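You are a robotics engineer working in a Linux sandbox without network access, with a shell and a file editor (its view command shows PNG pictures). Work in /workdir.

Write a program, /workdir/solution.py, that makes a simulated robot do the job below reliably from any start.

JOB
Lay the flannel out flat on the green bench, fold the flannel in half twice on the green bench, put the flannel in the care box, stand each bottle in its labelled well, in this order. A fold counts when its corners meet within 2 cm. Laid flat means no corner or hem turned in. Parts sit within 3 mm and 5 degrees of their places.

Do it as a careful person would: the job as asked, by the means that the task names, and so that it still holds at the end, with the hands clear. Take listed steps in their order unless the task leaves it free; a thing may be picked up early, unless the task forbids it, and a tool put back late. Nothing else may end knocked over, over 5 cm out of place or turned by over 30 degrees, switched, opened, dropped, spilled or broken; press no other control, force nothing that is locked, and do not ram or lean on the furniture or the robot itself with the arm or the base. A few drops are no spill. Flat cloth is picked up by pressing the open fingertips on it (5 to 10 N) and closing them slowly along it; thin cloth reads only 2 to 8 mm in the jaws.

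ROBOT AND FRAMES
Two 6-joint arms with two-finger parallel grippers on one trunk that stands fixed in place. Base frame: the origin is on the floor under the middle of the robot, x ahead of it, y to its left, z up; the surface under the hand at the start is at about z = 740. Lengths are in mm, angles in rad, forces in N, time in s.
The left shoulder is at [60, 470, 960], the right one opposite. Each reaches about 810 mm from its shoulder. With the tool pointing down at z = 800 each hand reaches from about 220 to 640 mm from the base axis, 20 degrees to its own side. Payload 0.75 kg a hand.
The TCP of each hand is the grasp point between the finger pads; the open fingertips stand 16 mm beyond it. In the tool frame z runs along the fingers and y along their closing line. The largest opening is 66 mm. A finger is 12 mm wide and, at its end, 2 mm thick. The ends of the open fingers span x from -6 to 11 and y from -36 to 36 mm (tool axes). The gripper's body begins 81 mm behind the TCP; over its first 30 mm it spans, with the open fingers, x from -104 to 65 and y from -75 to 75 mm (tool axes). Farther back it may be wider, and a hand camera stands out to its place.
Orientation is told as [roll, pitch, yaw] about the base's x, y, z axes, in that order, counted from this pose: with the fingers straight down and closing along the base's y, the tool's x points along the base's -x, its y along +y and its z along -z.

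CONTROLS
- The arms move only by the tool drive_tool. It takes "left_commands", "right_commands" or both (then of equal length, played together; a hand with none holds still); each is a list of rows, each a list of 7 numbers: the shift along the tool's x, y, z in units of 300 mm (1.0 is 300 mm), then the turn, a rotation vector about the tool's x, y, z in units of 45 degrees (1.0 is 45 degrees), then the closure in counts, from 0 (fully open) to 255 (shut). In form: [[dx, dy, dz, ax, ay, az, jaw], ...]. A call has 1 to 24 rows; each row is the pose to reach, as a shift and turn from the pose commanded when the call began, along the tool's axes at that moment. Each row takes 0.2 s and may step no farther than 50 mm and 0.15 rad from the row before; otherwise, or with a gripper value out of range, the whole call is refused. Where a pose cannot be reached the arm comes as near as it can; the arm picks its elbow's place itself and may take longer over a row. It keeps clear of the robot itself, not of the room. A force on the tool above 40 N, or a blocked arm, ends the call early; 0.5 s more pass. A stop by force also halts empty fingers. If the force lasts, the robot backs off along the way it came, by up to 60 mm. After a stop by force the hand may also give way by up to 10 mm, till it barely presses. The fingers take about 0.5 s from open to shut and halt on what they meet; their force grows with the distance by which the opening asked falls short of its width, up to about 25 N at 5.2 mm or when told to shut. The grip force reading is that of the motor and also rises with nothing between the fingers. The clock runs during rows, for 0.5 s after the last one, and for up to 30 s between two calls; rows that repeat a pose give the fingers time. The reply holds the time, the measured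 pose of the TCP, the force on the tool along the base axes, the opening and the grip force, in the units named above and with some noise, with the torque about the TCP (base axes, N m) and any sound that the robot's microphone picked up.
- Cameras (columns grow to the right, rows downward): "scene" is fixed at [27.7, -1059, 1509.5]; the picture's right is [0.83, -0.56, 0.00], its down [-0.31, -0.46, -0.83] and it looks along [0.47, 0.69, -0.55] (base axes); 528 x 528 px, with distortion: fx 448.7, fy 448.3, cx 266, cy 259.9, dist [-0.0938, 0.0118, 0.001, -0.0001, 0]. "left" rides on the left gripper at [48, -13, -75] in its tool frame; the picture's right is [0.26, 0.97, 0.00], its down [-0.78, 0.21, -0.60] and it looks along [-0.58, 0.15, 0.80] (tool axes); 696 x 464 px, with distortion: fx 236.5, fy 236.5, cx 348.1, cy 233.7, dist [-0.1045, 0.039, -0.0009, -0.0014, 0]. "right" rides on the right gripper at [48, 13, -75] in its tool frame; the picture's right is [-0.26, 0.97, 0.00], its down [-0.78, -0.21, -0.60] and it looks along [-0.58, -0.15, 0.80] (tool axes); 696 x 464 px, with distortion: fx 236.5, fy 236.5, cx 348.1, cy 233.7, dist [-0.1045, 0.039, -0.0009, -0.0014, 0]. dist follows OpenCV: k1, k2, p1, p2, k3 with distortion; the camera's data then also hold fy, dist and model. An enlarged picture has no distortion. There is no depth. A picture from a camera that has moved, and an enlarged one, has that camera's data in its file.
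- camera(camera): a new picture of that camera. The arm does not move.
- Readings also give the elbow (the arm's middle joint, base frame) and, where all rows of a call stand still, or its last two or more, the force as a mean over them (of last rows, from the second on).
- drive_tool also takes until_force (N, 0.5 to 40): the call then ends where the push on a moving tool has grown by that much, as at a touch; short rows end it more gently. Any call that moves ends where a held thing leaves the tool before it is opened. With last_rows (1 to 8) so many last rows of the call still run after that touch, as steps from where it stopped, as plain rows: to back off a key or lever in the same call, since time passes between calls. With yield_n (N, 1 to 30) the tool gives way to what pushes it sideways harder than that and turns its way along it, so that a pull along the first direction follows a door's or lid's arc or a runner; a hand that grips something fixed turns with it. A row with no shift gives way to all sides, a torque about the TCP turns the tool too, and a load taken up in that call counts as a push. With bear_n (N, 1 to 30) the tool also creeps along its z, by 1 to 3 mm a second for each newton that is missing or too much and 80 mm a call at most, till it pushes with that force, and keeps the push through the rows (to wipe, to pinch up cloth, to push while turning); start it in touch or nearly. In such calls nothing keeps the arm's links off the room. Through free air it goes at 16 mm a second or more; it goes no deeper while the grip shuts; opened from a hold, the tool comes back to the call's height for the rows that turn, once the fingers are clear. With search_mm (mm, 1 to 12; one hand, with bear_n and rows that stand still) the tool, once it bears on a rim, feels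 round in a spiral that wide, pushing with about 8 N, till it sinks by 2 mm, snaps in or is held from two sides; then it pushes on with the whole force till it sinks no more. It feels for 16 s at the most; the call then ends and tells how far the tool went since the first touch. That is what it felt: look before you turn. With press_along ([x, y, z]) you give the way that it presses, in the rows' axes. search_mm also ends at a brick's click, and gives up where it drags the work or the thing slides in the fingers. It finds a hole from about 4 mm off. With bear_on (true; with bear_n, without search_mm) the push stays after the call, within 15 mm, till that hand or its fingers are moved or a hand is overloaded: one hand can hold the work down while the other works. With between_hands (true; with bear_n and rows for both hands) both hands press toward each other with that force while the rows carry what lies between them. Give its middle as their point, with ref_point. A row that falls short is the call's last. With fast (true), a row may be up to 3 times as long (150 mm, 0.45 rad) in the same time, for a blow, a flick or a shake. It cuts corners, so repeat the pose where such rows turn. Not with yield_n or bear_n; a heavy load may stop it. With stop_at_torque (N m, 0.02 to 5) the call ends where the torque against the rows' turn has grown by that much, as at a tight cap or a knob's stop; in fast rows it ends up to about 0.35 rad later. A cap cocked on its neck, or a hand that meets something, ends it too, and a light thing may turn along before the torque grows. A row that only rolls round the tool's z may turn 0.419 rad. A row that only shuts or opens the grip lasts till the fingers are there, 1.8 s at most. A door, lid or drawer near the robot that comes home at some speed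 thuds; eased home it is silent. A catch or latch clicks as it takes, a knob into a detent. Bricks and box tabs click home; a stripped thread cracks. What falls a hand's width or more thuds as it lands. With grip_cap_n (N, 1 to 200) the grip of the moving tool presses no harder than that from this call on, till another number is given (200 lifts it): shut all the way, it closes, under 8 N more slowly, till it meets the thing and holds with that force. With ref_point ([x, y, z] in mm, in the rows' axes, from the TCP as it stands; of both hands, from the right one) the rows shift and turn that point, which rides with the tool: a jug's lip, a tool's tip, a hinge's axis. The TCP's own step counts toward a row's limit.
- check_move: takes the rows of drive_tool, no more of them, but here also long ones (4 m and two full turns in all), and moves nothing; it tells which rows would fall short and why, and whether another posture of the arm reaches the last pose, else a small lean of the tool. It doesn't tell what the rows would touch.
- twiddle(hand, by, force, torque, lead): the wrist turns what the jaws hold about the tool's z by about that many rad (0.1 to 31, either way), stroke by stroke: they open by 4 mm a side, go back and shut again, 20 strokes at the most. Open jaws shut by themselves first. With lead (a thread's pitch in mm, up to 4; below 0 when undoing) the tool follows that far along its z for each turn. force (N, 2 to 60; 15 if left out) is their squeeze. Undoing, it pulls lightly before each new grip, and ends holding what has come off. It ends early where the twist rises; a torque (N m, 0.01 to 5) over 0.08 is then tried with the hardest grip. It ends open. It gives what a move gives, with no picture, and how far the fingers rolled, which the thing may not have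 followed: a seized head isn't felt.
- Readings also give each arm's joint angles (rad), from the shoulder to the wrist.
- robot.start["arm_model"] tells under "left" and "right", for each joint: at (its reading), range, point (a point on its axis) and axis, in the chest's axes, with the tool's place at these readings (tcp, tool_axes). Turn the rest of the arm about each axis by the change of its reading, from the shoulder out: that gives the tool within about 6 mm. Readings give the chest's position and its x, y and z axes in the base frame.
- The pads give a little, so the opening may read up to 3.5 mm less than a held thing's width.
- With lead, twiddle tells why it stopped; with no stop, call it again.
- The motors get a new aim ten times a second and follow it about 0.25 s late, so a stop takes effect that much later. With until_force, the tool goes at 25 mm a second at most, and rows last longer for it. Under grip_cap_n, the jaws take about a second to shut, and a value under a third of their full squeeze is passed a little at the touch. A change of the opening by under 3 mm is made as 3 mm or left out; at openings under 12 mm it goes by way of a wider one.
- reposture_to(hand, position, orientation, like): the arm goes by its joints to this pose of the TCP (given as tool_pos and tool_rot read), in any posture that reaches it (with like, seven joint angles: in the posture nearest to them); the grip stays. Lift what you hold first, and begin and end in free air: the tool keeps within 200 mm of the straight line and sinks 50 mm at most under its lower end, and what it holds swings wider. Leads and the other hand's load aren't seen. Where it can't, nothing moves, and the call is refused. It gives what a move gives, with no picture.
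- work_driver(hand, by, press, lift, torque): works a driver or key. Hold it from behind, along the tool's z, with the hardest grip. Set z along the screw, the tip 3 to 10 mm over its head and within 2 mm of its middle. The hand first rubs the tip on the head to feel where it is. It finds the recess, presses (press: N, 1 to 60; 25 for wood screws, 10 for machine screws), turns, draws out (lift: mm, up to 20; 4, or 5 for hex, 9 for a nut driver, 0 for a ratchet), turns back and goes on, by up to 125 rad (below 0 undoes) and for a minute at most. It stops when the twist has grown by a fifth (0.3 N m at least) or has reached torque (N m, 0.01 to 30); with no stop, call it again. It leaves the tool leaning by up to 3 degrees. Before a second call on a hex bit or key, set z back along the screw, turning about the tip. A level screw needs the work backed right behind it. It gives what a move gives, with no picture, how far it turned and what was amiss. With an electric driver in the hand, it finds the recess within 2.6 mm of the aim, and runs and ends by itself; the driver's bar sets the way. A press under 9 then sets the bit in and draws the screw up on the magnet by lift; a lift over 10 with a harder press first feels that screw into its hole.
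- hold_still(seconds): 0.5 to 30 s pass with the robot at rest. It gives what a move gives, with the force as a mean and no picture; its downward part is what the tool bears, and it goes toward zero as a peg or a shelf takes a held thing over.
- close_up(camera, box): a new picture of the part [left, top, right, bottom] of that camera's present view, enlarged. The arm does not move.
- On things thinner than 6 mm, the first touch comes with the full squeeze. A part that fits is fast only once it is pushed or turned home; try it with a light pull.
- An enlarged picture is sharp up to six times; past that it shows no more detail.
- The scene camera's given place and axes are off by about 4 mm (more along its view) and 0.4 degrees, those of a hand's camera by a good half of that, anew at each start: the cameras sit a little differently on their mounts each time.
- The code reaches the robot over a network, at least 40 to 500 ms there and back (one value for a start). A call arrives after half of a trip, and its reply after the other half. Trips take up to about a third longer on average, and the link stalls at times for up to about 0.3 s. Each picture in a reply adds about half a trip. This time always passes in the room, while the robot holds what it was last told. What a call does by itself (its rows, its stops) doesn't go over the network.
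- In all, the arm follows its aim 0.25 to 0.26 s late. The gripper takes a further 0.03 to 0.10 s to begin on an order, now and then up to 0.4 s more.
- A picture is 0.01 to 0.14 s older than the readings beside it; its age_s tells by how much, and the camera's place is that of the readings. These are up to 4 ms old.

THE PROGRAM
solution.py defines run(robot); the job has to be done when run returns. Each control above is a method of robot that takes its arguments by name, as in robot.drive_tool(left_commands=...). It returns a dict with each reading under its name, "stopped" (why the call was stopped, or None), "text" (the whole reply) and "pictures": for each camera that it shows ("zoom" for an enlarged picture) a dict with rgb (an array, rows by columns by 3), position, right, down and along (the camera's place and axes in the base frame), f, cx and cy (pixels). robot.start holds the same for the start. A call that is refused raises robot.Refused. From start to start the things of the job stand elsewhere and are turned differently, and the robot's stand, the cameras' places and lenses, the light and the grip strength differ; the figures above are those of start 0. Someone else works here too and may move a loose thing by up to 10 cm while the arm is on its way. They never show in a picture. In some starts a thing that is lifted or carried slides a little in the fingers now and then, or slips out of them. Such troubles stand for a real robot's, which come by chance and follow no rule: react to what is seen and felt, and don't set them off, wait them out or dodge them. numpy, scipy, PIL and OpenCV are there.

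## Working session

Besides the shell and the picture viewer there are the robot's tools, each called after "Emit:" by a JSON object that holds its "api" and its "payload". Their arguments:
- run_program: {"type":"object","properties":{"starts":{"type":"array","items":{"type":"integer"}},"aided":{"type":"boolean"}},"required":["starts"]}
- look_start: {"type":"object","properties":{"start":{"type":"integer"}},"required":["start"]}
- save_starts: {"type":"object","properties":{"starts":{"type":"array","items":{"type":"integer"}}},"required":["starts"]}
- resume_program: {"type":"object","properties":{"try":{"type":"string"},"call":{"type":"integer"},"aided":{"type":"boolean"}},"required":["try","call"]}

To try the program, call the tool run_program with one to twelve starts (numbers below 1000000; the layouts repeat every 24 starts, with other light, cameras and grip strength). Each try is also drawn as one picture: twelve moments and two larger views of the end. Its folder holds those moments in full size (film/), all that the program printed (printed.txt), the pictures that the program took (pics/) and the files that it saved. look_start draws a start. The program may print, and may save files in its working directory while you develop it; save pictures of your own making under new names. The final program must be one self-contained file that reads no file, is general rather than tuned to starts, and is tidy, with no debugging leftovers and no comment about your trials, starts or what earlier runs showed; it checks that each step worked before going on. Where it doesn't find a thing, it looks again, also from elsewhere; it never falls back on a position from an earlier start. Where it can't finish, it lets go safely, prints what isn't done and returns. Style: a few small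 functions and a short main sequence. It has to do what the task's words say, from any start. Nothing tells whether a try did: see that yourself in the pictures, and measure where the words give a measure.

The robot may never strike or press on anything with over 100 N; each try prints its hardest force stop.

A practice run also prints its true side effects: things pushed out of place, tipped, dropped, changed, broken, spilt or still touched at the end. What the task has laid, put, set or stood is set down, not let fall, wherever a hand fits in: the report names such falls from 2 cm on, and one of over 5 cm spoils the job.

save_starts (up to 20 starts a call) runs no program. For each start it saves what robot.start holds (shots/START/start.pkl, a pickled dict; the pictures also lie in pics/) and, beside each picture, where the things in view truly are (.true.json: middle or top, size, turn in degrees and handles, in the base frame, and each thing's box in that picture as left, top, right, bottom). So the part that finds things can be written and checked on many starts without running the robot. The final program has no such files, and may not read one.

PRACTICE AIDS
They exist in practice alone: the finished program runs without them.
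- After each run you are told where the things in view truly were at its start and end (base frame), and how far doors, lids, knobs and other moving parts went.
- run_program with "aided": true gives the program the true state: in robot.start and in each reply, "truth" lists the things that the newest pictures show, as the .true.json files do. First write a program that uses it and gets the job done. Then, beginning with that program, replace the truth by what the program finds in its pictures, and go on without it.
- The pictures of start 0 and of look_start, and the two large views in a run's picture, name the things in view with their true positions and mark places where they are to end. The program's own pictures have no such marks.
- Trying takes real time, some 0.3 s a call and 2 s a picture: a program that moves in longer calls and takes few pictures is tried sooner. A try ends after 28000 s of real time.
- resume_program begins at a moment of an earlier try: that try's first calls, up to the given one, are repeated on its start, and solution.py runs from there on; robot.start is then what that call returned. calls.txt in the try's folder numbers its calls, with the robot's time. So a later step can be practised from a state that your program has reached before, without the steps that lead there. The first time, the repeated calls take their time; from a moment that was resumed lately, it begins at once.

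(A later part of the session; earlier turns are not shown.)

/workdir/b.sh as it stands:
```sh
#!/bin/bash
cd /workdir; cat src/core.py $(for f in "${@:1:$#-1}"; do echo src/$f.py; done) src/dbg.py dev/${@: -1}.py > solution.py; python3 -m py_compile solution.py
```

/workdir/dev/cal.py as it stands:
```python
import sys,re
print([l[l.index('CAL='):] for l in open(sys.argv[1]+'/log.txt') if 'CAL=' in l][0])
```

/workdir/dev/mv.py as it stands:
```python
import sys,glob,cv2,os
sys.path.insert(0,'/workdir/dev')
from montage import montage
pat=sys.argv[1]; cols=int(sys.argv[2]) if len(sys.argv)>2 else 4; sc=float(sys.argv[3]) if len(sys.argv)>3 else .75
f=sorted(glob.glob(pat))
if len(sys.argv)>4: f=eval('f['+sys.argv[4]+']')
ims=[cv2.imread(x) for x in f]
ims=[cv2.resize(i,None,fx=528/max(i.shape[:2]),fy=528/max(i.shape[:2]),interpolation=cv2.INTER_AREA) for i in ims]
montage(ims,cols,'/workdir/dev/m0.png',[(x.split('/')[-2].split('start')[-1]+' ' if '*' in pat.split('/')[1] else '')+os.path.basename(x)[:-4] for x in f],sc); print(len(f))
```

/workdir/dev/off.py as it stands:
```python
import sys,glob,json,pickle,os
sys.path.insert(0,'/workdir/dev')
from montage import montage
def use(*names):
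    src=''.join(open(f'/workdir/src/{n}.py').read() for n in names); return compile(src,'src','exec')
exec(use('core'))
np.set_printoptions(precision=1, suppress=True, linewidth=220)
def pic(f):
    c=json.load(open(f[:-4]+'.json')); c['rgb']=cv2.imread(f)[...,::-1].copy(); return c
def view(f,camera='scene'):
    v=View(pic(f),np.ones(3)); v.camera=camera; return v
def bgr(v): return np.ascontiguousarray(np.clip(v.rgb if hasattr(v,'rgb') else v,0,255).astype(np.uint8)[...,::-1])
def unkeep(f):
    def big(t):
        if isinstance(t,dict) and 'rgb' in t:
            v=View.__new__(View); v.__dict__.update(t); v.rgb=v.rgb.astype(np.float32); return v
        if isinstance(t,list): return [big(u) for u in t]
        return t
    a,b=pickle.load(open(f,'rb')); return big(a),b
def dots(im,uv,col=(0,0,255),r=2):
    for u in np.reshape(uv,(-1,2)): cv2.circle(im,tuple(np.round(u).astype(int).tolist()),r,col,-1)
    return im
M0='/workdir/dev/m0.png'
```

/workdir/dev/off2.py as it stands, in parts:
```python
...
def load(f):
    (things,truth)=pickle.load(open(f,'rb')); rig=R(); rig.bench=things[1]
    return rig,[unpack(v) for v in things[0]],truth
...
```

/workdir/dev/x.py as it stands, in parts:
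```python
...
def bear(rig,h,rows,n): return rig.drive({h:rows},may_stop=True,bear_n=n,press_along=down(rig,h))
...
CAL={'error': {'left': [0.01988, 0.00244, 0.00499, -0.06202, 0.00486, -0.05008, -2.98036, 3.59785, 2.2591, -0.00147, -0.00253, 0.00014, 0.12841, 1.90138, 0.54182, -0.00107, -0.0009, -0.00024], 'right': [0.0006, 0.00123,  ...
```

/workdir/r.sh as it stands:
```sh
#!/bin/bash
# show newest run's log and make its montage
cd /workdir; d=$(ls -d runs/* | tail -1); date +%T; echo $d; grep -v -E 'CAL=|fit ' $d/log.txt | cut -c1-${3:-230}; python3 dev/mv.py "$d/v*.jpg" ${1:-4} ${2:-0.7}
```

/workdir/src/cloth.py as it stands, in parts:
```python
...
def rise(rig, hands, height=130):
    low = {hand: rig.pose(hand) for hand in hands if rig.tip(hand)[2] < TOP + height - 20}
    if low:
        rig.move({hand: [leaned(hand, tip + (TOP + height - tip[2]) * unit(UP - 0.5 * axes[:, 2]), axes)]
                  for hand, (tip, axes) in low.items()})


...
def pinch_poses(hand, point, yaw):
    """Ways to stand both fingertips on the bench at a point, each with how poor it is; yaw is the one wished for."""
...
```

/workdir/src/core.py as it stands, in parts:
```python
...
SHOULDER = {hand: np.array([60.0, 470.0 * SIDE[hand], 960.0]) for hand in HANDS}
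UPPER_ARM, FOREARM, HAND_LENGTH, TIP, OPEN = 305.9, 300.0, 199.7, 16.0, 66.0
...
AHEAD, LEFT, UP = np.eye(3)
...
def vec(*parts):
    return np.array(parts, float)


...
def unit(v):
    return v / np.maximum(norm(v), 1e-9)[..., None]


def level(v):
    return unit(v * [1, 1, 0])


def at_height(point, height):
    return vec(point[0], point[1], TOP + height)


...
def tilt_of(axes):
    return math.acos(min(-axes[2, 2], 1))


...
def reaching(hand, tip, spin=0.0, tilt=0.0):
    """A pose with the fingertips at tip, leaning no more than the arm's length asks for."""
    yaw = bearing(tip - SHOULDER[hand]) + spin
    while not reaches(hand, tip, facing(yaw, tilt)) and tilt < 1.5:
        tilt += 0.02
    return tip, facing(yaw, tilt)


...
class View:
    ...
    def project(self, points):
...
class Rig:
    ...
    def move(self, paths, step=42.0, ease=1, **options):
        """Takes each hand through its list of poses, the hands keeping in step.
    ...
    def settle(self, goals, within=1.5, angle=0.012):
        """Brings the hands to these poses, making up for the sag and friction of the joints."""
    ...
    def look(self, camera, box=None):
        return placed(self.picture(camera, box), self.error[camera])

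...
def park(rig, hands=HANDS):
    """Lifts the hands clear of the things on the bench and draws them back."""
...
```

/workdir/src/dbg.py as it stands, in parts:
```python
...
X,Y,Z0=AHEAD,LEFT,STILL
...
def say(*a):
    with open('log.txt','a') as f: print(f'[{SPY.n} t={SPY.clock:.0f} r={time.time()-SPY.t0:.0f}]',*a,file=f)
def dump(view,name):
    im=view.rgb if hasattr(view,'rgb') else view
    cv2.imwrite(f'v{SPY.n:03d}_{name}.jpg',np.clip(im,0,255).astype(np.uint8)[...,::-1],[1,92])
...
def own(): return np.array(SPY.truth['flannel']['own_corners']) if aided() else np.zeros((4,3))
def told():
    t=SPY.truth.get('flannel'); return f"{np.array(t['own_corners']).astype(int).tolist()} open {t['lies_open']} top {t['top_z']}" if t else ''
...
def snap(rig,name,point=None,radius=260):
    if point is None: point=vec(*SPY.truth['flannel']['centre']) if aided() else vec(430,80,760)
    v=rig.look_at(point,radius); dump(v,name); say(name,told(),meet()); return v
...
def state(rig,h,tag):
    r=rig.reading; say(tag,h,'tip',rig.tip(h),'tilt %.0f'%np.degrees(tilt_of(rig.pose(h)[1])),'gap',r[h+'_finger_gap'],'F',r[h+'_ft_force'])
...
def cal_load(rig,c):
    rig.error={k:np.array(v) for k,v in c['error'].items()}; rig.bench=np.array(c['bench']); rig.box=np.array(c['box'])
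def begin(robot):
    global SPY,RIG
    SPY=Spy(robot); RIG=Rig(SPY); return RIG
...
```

View /workdir/dev/m0.png

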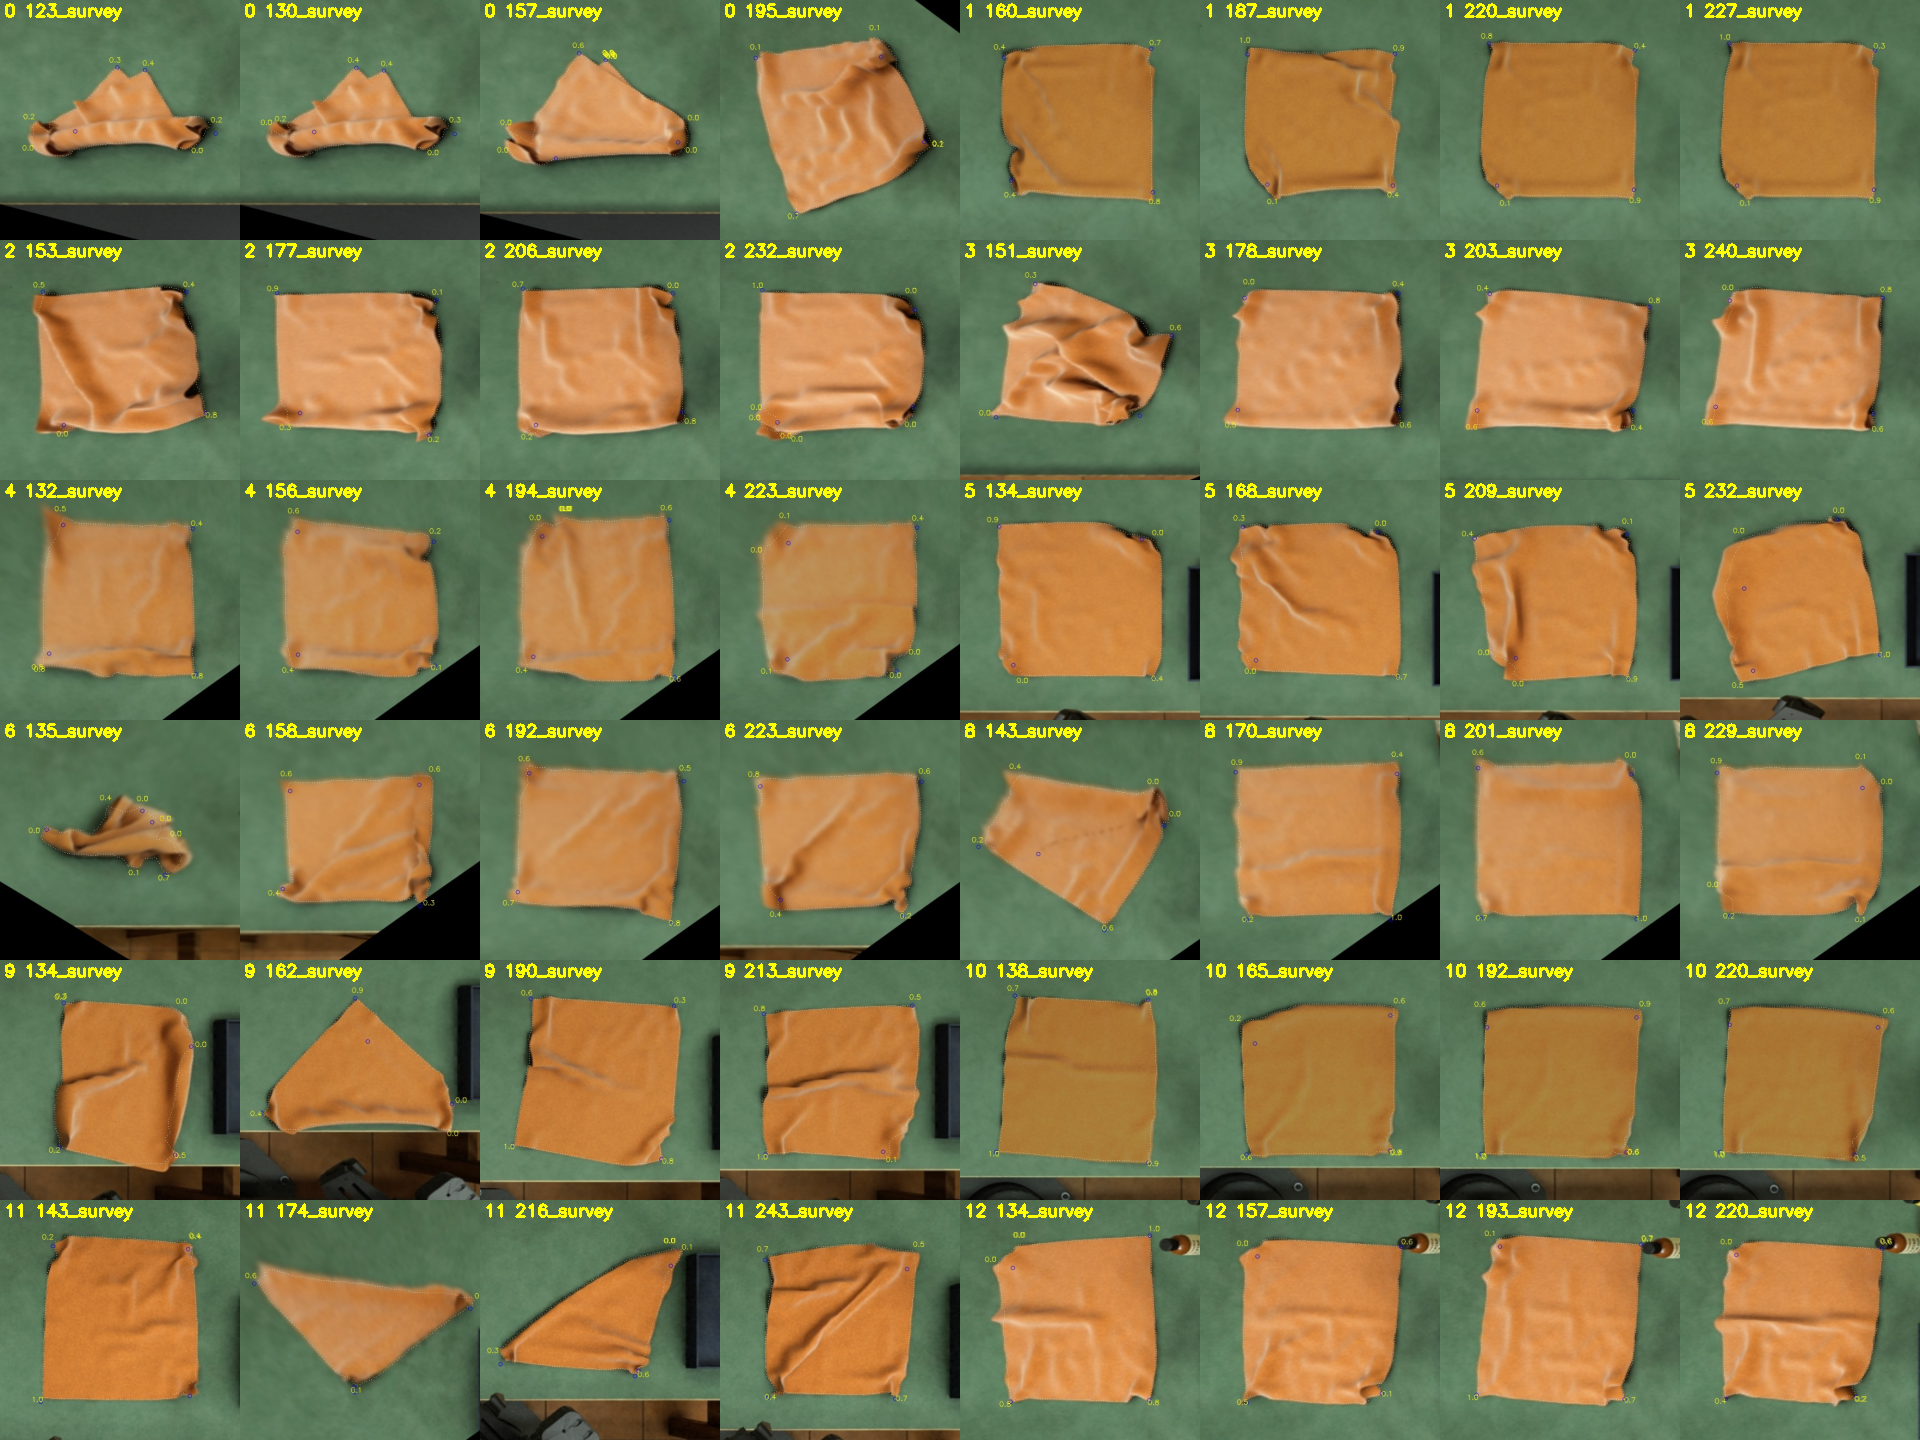

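```bash
cd /workdir; cat > x.sh <<'EOF'
#!/bin/bash
# ./x.sh eN calibration-run
cd /workdir; (cat dev/gl.py dev/$1.py; python3 dev/cal.py runs/$2) > dev/x.py; ./b.sh $(cat dev/parts) x
EOF
echo cloth > dev/parts
cat > dev/gl.py <<'EOF'
def hview(rig,h,p,name):
    "close oblique look by a hand, cropped round p"
    t,a=reaching(h,at_height(p,0),0,.35); rig.gap[h]=OPEN
    rig.move({h:[(at_height(p,0)+95*unit(UP-a[:,2])-25*level(p-SHOULDER[h]),a)]}); v=rig.look(h); u=v.project(p).astype(int)
    x,y=np.clip(u[0]-90,0,516),np.clip(u[1]-90,0,284); dump(v.rgb[y:y+180,x:x+180],name); say(name,told())
def stand(rig,poses,gap,low=13):
    rig.gap.update({h:gap for h in poses})
    g={h:(at_height(p,low+11*math.sin(tilt_of(a)))-2*level(p-SHOULDER[h]),a) for h,(p,a) in poses.items()}
    rig.move({h:[(t+60*UP,a),(t+8*UP,a)] for h,(t,a) in g.items()}); rig.settle(g,2,.02)
def best_axes(h,p,yaw):
    return min([o for y in (yaw,yaw+math.pi,yaw-math.pi) for o in pinch_poses(h,p,y)],key=lambda o:o[0])[2]
EOF
cat > dev/g1.py <<'EOF'
def run(robot):
    rig=begin(robot); cal_load(rig,CAL); park(rig,['right']); snap(rig,'start',None,230)
    c=own(); L=c[np.argmax(c@vec(1,1,0))]; R=c[np.argmax(c@vec(1,-1,0))]
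    h='left'; hview(rig,h,L,'L0')
    p=L+vec(-10,-14,0); A=best_axes(h,p,0)
    stand(rig,{h:(p,A)},0,24); rig.bear({h:[(Z0,Z0,g) for g in [0]*12+[*np.linspace(4,66,12)]]},4); state(rig,h,'spread'); say(told()); rise(rig,[h],70); hview(rig,h,L,'L1')
    m=c.mean(0)+vec(60,40,0); stand(rig,{h:(m,best_axes(h,m,0))},66); rig.bear({h:[(Z0,Z0,66)]*8},5)
    h='right'; hview(rig,h,R,'R0')
    p=R+vec(-12,60,0); A=best_axes(h,p,.6); stand(rig,{h:(p,A)},0)
    rig.bear({h:[(Z0,Z0,0)]*6+[(-Y*d,Z0,0) for d in np.linspace(6,105,18)]},2.5); state(rig,h,'wiped'); say(told()); rise(rig,[h],70); hview(rig,h,R,'R1')
    park(rig); snap(rig,'end',None,230)
EOF
./x.sh g1 044_start10; sed -n '136,140p' runs/044_start10/calls.txt
```

```text
136 221.8 s camera
137 222.2 s camera
138 222.4 s close_up
139 225.6 s drive_tool
140 225.7 s camera
```

Emit:
{"api": "resume_program", "payload": {"try": "044_start10", "call": 138, "aided": true}}

```text
start 10: the program crashed; ended at 257 s after 24 calls; force stops 0; side effects: ck flannel is still touched; picture: runs/045_start10/film.png
truly, at the start (base frame, mm): flannel middle [456.0, 218.0, 766.0], its own corners [[498.0, 197.0, 741.0], [421.0, 123.0, 741.0], [430.0, 179.0, 741.0], [494.0, 366.0, 756.0]], 24% lying open; green bench top [598.0, -80.0, 740.0], turned -90.0 degrees; care box top [468.0, -344.0, 744.0], turned -90.0 degrees; polish bottle middle [757.0, -342.0, 791.0], turned -23.0 degrees; oil bottle middle [651.0, -315.0, 785.0], turned 169.0 degrees; saddle middle [508.0, -880.0, 747.0], turned -95.0 degrees; height wheel middle [463.0, -945.0, 744.0], turned -90.0 degrees; saddle middle [558.0, -880.0, 747.0], turned -91.0 degrees
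truly, at the end (base frame, mm): flannel middle [490.0, 53.0, 742.0], its own corners [[639.0, -90.0, 741.0], [649.0, 191.0, 742.0], [346.0, 207.0, 741.0], [326.0, -85.0, 742.0]], 97% lying open; green bench top [598.0, -80.0, 740.0], turned -90.0 degrees; polish bottle middle [757.0, -342.0, 791.0], turned -23.0 degrees; oil bottle middle [651.0, -315.0, 785.0], turned 169.0 degrees; care box middle [468.0, -370.0, 756.0], turned -90.0 degrees
Traceback (most recent call last):
  File "solution.py", line 910, in run
    p=R+vec(-12,60,0); A=best_axes(h,p,.6); stand(rig,{h:(p,A)},0)
                         ~~~~~~~~~^^^^^^^^
  File "solution.py", line 901, in best_axes
    return min([o for y in (yaw,yaw+math.pi,yaw-math.pi) for o in pinch_poses(h,p,y)],key=lambda o:o[0])[2]
           ~~~^^^^^^^^^^^^^^^^^^^^^^^^^^^^^^^^^^^^^^^^^^^^^^^^^^^^^^^^^^^^^^^^^^^^^^^^^^^^^^^^^^^^^^^^^^
ValueError: min() iterable argument is empty
```

```bash
cd /workdir; ./r.sh 3 0.9
```

```text
14:54:04
runs/045_start10
[3 t=226 r=3] start [[639, -85, 741], [647, 171, 741], [347, 207, 741], [326, -85, 742]] open 0.95 top 758.0 [256, 293, 302, 313, 411, 413]
[5 t=229 r=5] L0 [[639, -85, 741], [647, 171, 741], [347, 207, 741], [326, -85, 742]] open 0.95 top 758.0
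[12 t=241 r=17] spread left tip [644.5 146.4 746.3] tilt 34 gap 66.0 F [-14.9, 9.5, 8.7]
[12 t=241 r=17] [[639, -87, 741], [650, 192, 742], [346, 207, 741], [326, -85, 742]] open 0.97 top 752.0
[15 t=244 r=20] L1 [[639, -87, 741], [647, 192, 742], [346, 207, 741], [326, -85, 742]] open 0.97 top 753.0
[24 t=257 r=32] R0 [[639, -90, 741], [649, 191, 742], [346, 207, 741], [326, -85, 742]] open 0.97 top 753.0
4
```

View /workdir/dev/m0.png

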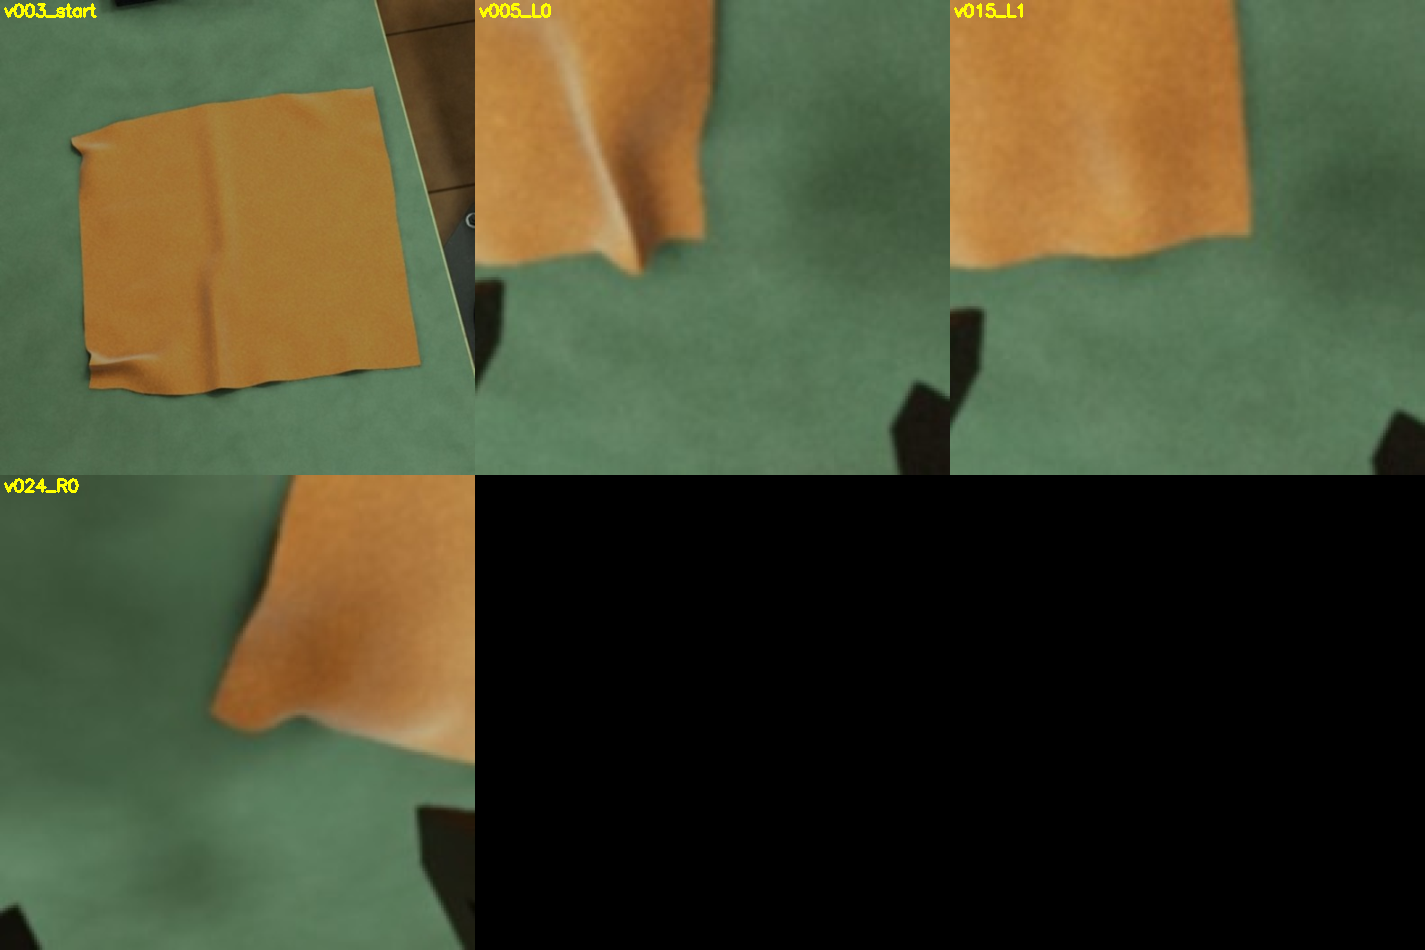

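```bash
cd /workdir; python3 - <<'EOF'
import pickle,numpy as np
s=pickle.load(open('shots/0/start.pkl','rb'))
for j in s['arm_model']['right']['joints'] if isinstance(s['arm_model']['right'],dict) and 'joints' in s['arm_model']['right'] else [s['arm_model']['right']]: print(j)
EOF
cat dev/t3.py | head -40; grep -h -A3 'pair.*true., 0.6)' runs/044_start3/log.txt | cut -c1-250 | head -8; grep -h -B1 -A2 'row 17' runs/044_start3/log.txt | cut -c1-260
```

```text
{'at': [0.18309, -0.07889, 0.0, 1.61967, -0.00052, 1.61426, 0.18134], 'range': [[-3.05433, 3.05433], [-1.81514, 1.22173], [0.0, 0.0], [0.03491, 3.10669], [-3.05433, 3.05433], [-1.8326, 2.19911], [-3.05433, 3.05433]], 'point': [[60.0, -470.0, -48.0], [60.0, -470.0, 0.0], [60.0, -470.0, 0.0], [95.1, -463.5, 303.8], [291.7, -427.1, 309.7], [390.0, -408.9, 312.7], [388.6, -409.2, 208.0]], 'axis': [[0.0, 0.0, 1.0], [-0.182, 0.9833, 0.0], [0.0, 0.0, 0.0], [-0.182, 0.9833, 0.0], [0.9829, 0.1819, 0.0299], [-0.182, 0.9833, -0.0005], [-0.0132, -0.003, -0.9999]], 'slides': [False, False, False, False, False, False, False], 'tcp': [387.4, -409.5, 113.0], 'tool_axes': [[-0.9999, -0.0008, 0.0124], [-0.0008, 1.0, -0.003], [-0.0124, -0.003, -0.9999]]}
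exec(open('/workdir/dev/off.py').read()); exec(use('cloth'))
def wrist_angles(hand, tip, axes):
    lines = joint_lines(hand, tip - TIP * axes[:, 2], axes)[0]
    across, forearm = lines[1], lines[3]
    return Rotation.from_matrix(np.array([np.cross(across, forearm), across, forearm]) @ axes).as_euler("ZYZ")
for s in (0,1,5):
    st=pickle.load(open(f'shots/{s}/start.pkl','rb'))
    for h in HANDS:
        axes = Rotation.from_euler("xyz", st[h + "_tool_rot"]).as_matrix() @ FINGERS_DOWN
        print(np.round(st[h+'_joint angles'][4:],2).tolist() if h+'_joint angles' in st else [k for k in st], np.round(wrist_angles(h,vec(*st[h+'_tool_pos'])+TIP*axes[:,2],axes),2).tolist())
def rep(poses):
    o=[]
    for h,(p,a) in poses.items():
        q=np.degrees(wrist_angles(h,p,a)); D=norm(p-216*a[:,2]-SHOULDER[h]); o.append(f'{h[0]} D{D:4.0f} q {q[0]:4.0f} {q[1]:4.0f} {q[2]:4.0f}')
    return '  '.join(o)+f'  room {room_between(*[balls(h,*poses[h]) for h in HANDS]):.0f}'
def pair(mid,z,rot,lean,tn,tf,half=60):
    R=turn(UP*rot)@turn(vec(lean,0,0))
    return {'left':(at_height(mid+R@vec(half,0,0),z),R@facing(0,tf)),'right':(at_height(mid-R@vec(half,0,0),z),R@facing(0,tn))}
if __name__=='__main__':
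  for tn,tf in ((.75,0),(.6,0),(.5,0),(.5,-.1),(.6,.1)):
    print(tn,tf,rep(pair(vec(388,65,0),0,0,0,tn,tf)))
  for name,rot,a,b in (('-x',90,(540,-20),(330,-20)),('-x',90,(540,20),(330,20)),('+x',90,(290,-20),(500,-20)),('45',45,(500,-60),(350,90)),('45b',45,(340,110),(480,-40)),('60',60,(320,80),(490,-20))):
    for z,p in ((175,a),(95,(vec(*a)*.3+vec(*b)*.7)),(15,b)): print(name,z,p,rep(pair(vec(*p,0),z,math.radians(rot),0,.62,0)))
[97 t=125 r=246] pair [([405.0, 43.0], 'true', 0.0), ([643.0, -125.0], 'true', 0.6)]
[106 t=141 r=266] pinch False 38 [('l', [426.0, 33.0], 0.0, 'd', 14)]
[117 t=157 r=292] TEXT left hand out of reach, approached as far as the arm can: row 18 (row 18: joint 2 at its end (1 is at the shoulder); short by 0.0 mm and 0.0 rad) | left joints allow a turn about the tool's z of: [0.0, -1.222]
[117 t=157 r=292] pinch False 52 [('l', [445.0, 22.0], 17.7, 'd', 20)]
[211 t=332 r=798] pinch True 38 [('l', [570.0, 138.0], 2.4, 'd', 9)]
[220 t=345 r=824] TEXT right hand out of reach, approached as far as the arm can: row 17 (row 17: joint 2 at its end (1 is at the shoulder); short by 0.0 mm and 0.0 rad) | right joints allow a turn about the tool's z of: [2.269, -3.665]
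[220 t=345 r=824] pinch False 38 [('r', [562.0, -114.0], 17.1, 'd', 17)]
[225 t=361 r=858] TEXT right hand out of reach, approached as far as the arm can: row 2 (row 2: joint 2 at its end (1 is at the shoulder); short by 10.0 mm and 0.0 rad) | right joints allow a turn about the tool's z of: [2.269, -3.665]
```

```bash
cd /workdir && ls && ls src dev && wc -l src/*.py && cat b.sh x.sh r.sh l.sh
```

```text
__pycache__
b.sh
dev
l.sh
pics
r.sh
runs
shots
solution.py
src
start0
x.sh
dev:
a1.py
a10.py
a11.py
a2.py
a3.py
a4.py
a5.py
a6.py
a7.py
a8.py
a9.py
cal.pkl
cal.py
cloth_v1.py
dbg_v1.py
e1.py
e10.py
e11.py
e12.py
e13.py
e14.py
e15.py
e16.py
e17.py
e18.py
e19.py
e2.py
e20.py
e21.py
e22.py
e23.py
e24.py
e25.py
e26.py
e27.py
e28.py
e29.py
e3.py
e30.py
e31.py
e32.py
e4.py
e5.py
e6.py
e7.py
e8.py
e9.py
f1.py
fl.py
g1.py
gl.py
kin.py
lib.py
lib2.py
m0.png
m1.png
mb.py
montage.py
mv.py
off.py
off2.py
parts
t1.py
t2.py
t3.py
t4.py
t5.py
t6.py
t7.py
t8.py
tab.py
x.py

src:
cloth.py
core.py
dbg.py
  312 src/cloth.py
  483 src/core.py
   95 src/dbg.py
  890 total
#!/bin/bash
cd /workdir; cat src/core.py $(for f in "${@:1:$#-1}"; do echo src/$f.py; done) src/dbg.py dev/${@: -1}.py > solution.py; python3 -m py_compile solution.py
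#!/bin/bash
# ./x.sh eN calibration-run
cd /workdir; (cat dev/gl.py dev/$1.py; python3 dev/cal.py runs/$2) > dev/x.py; ./b.sh $(cat dev/parts) x
#!/bin/bash
# show newest run's log and make its montage
cd /workdir; d=$(ls -d runs/* | tail -1); date +%T; echo $d; grep -v -E 'CAL=|fit ' $d/log.txt | cut -c1-${3:-230}; python3 dev/mv.py "$d/v*.jpg" ${1:-4} ${2:-0.7}
#!/bin/bash
# logs of a batch: ./l.sh 044 'pattern' width
cd /workdir; date +%T; for d in $(ls -dv runs/$1_*); do echo "== $d"; grep -E "${2:-.}" $d/log.txt | grep -v CAL= | cut -c1-${3:-220}; done
```

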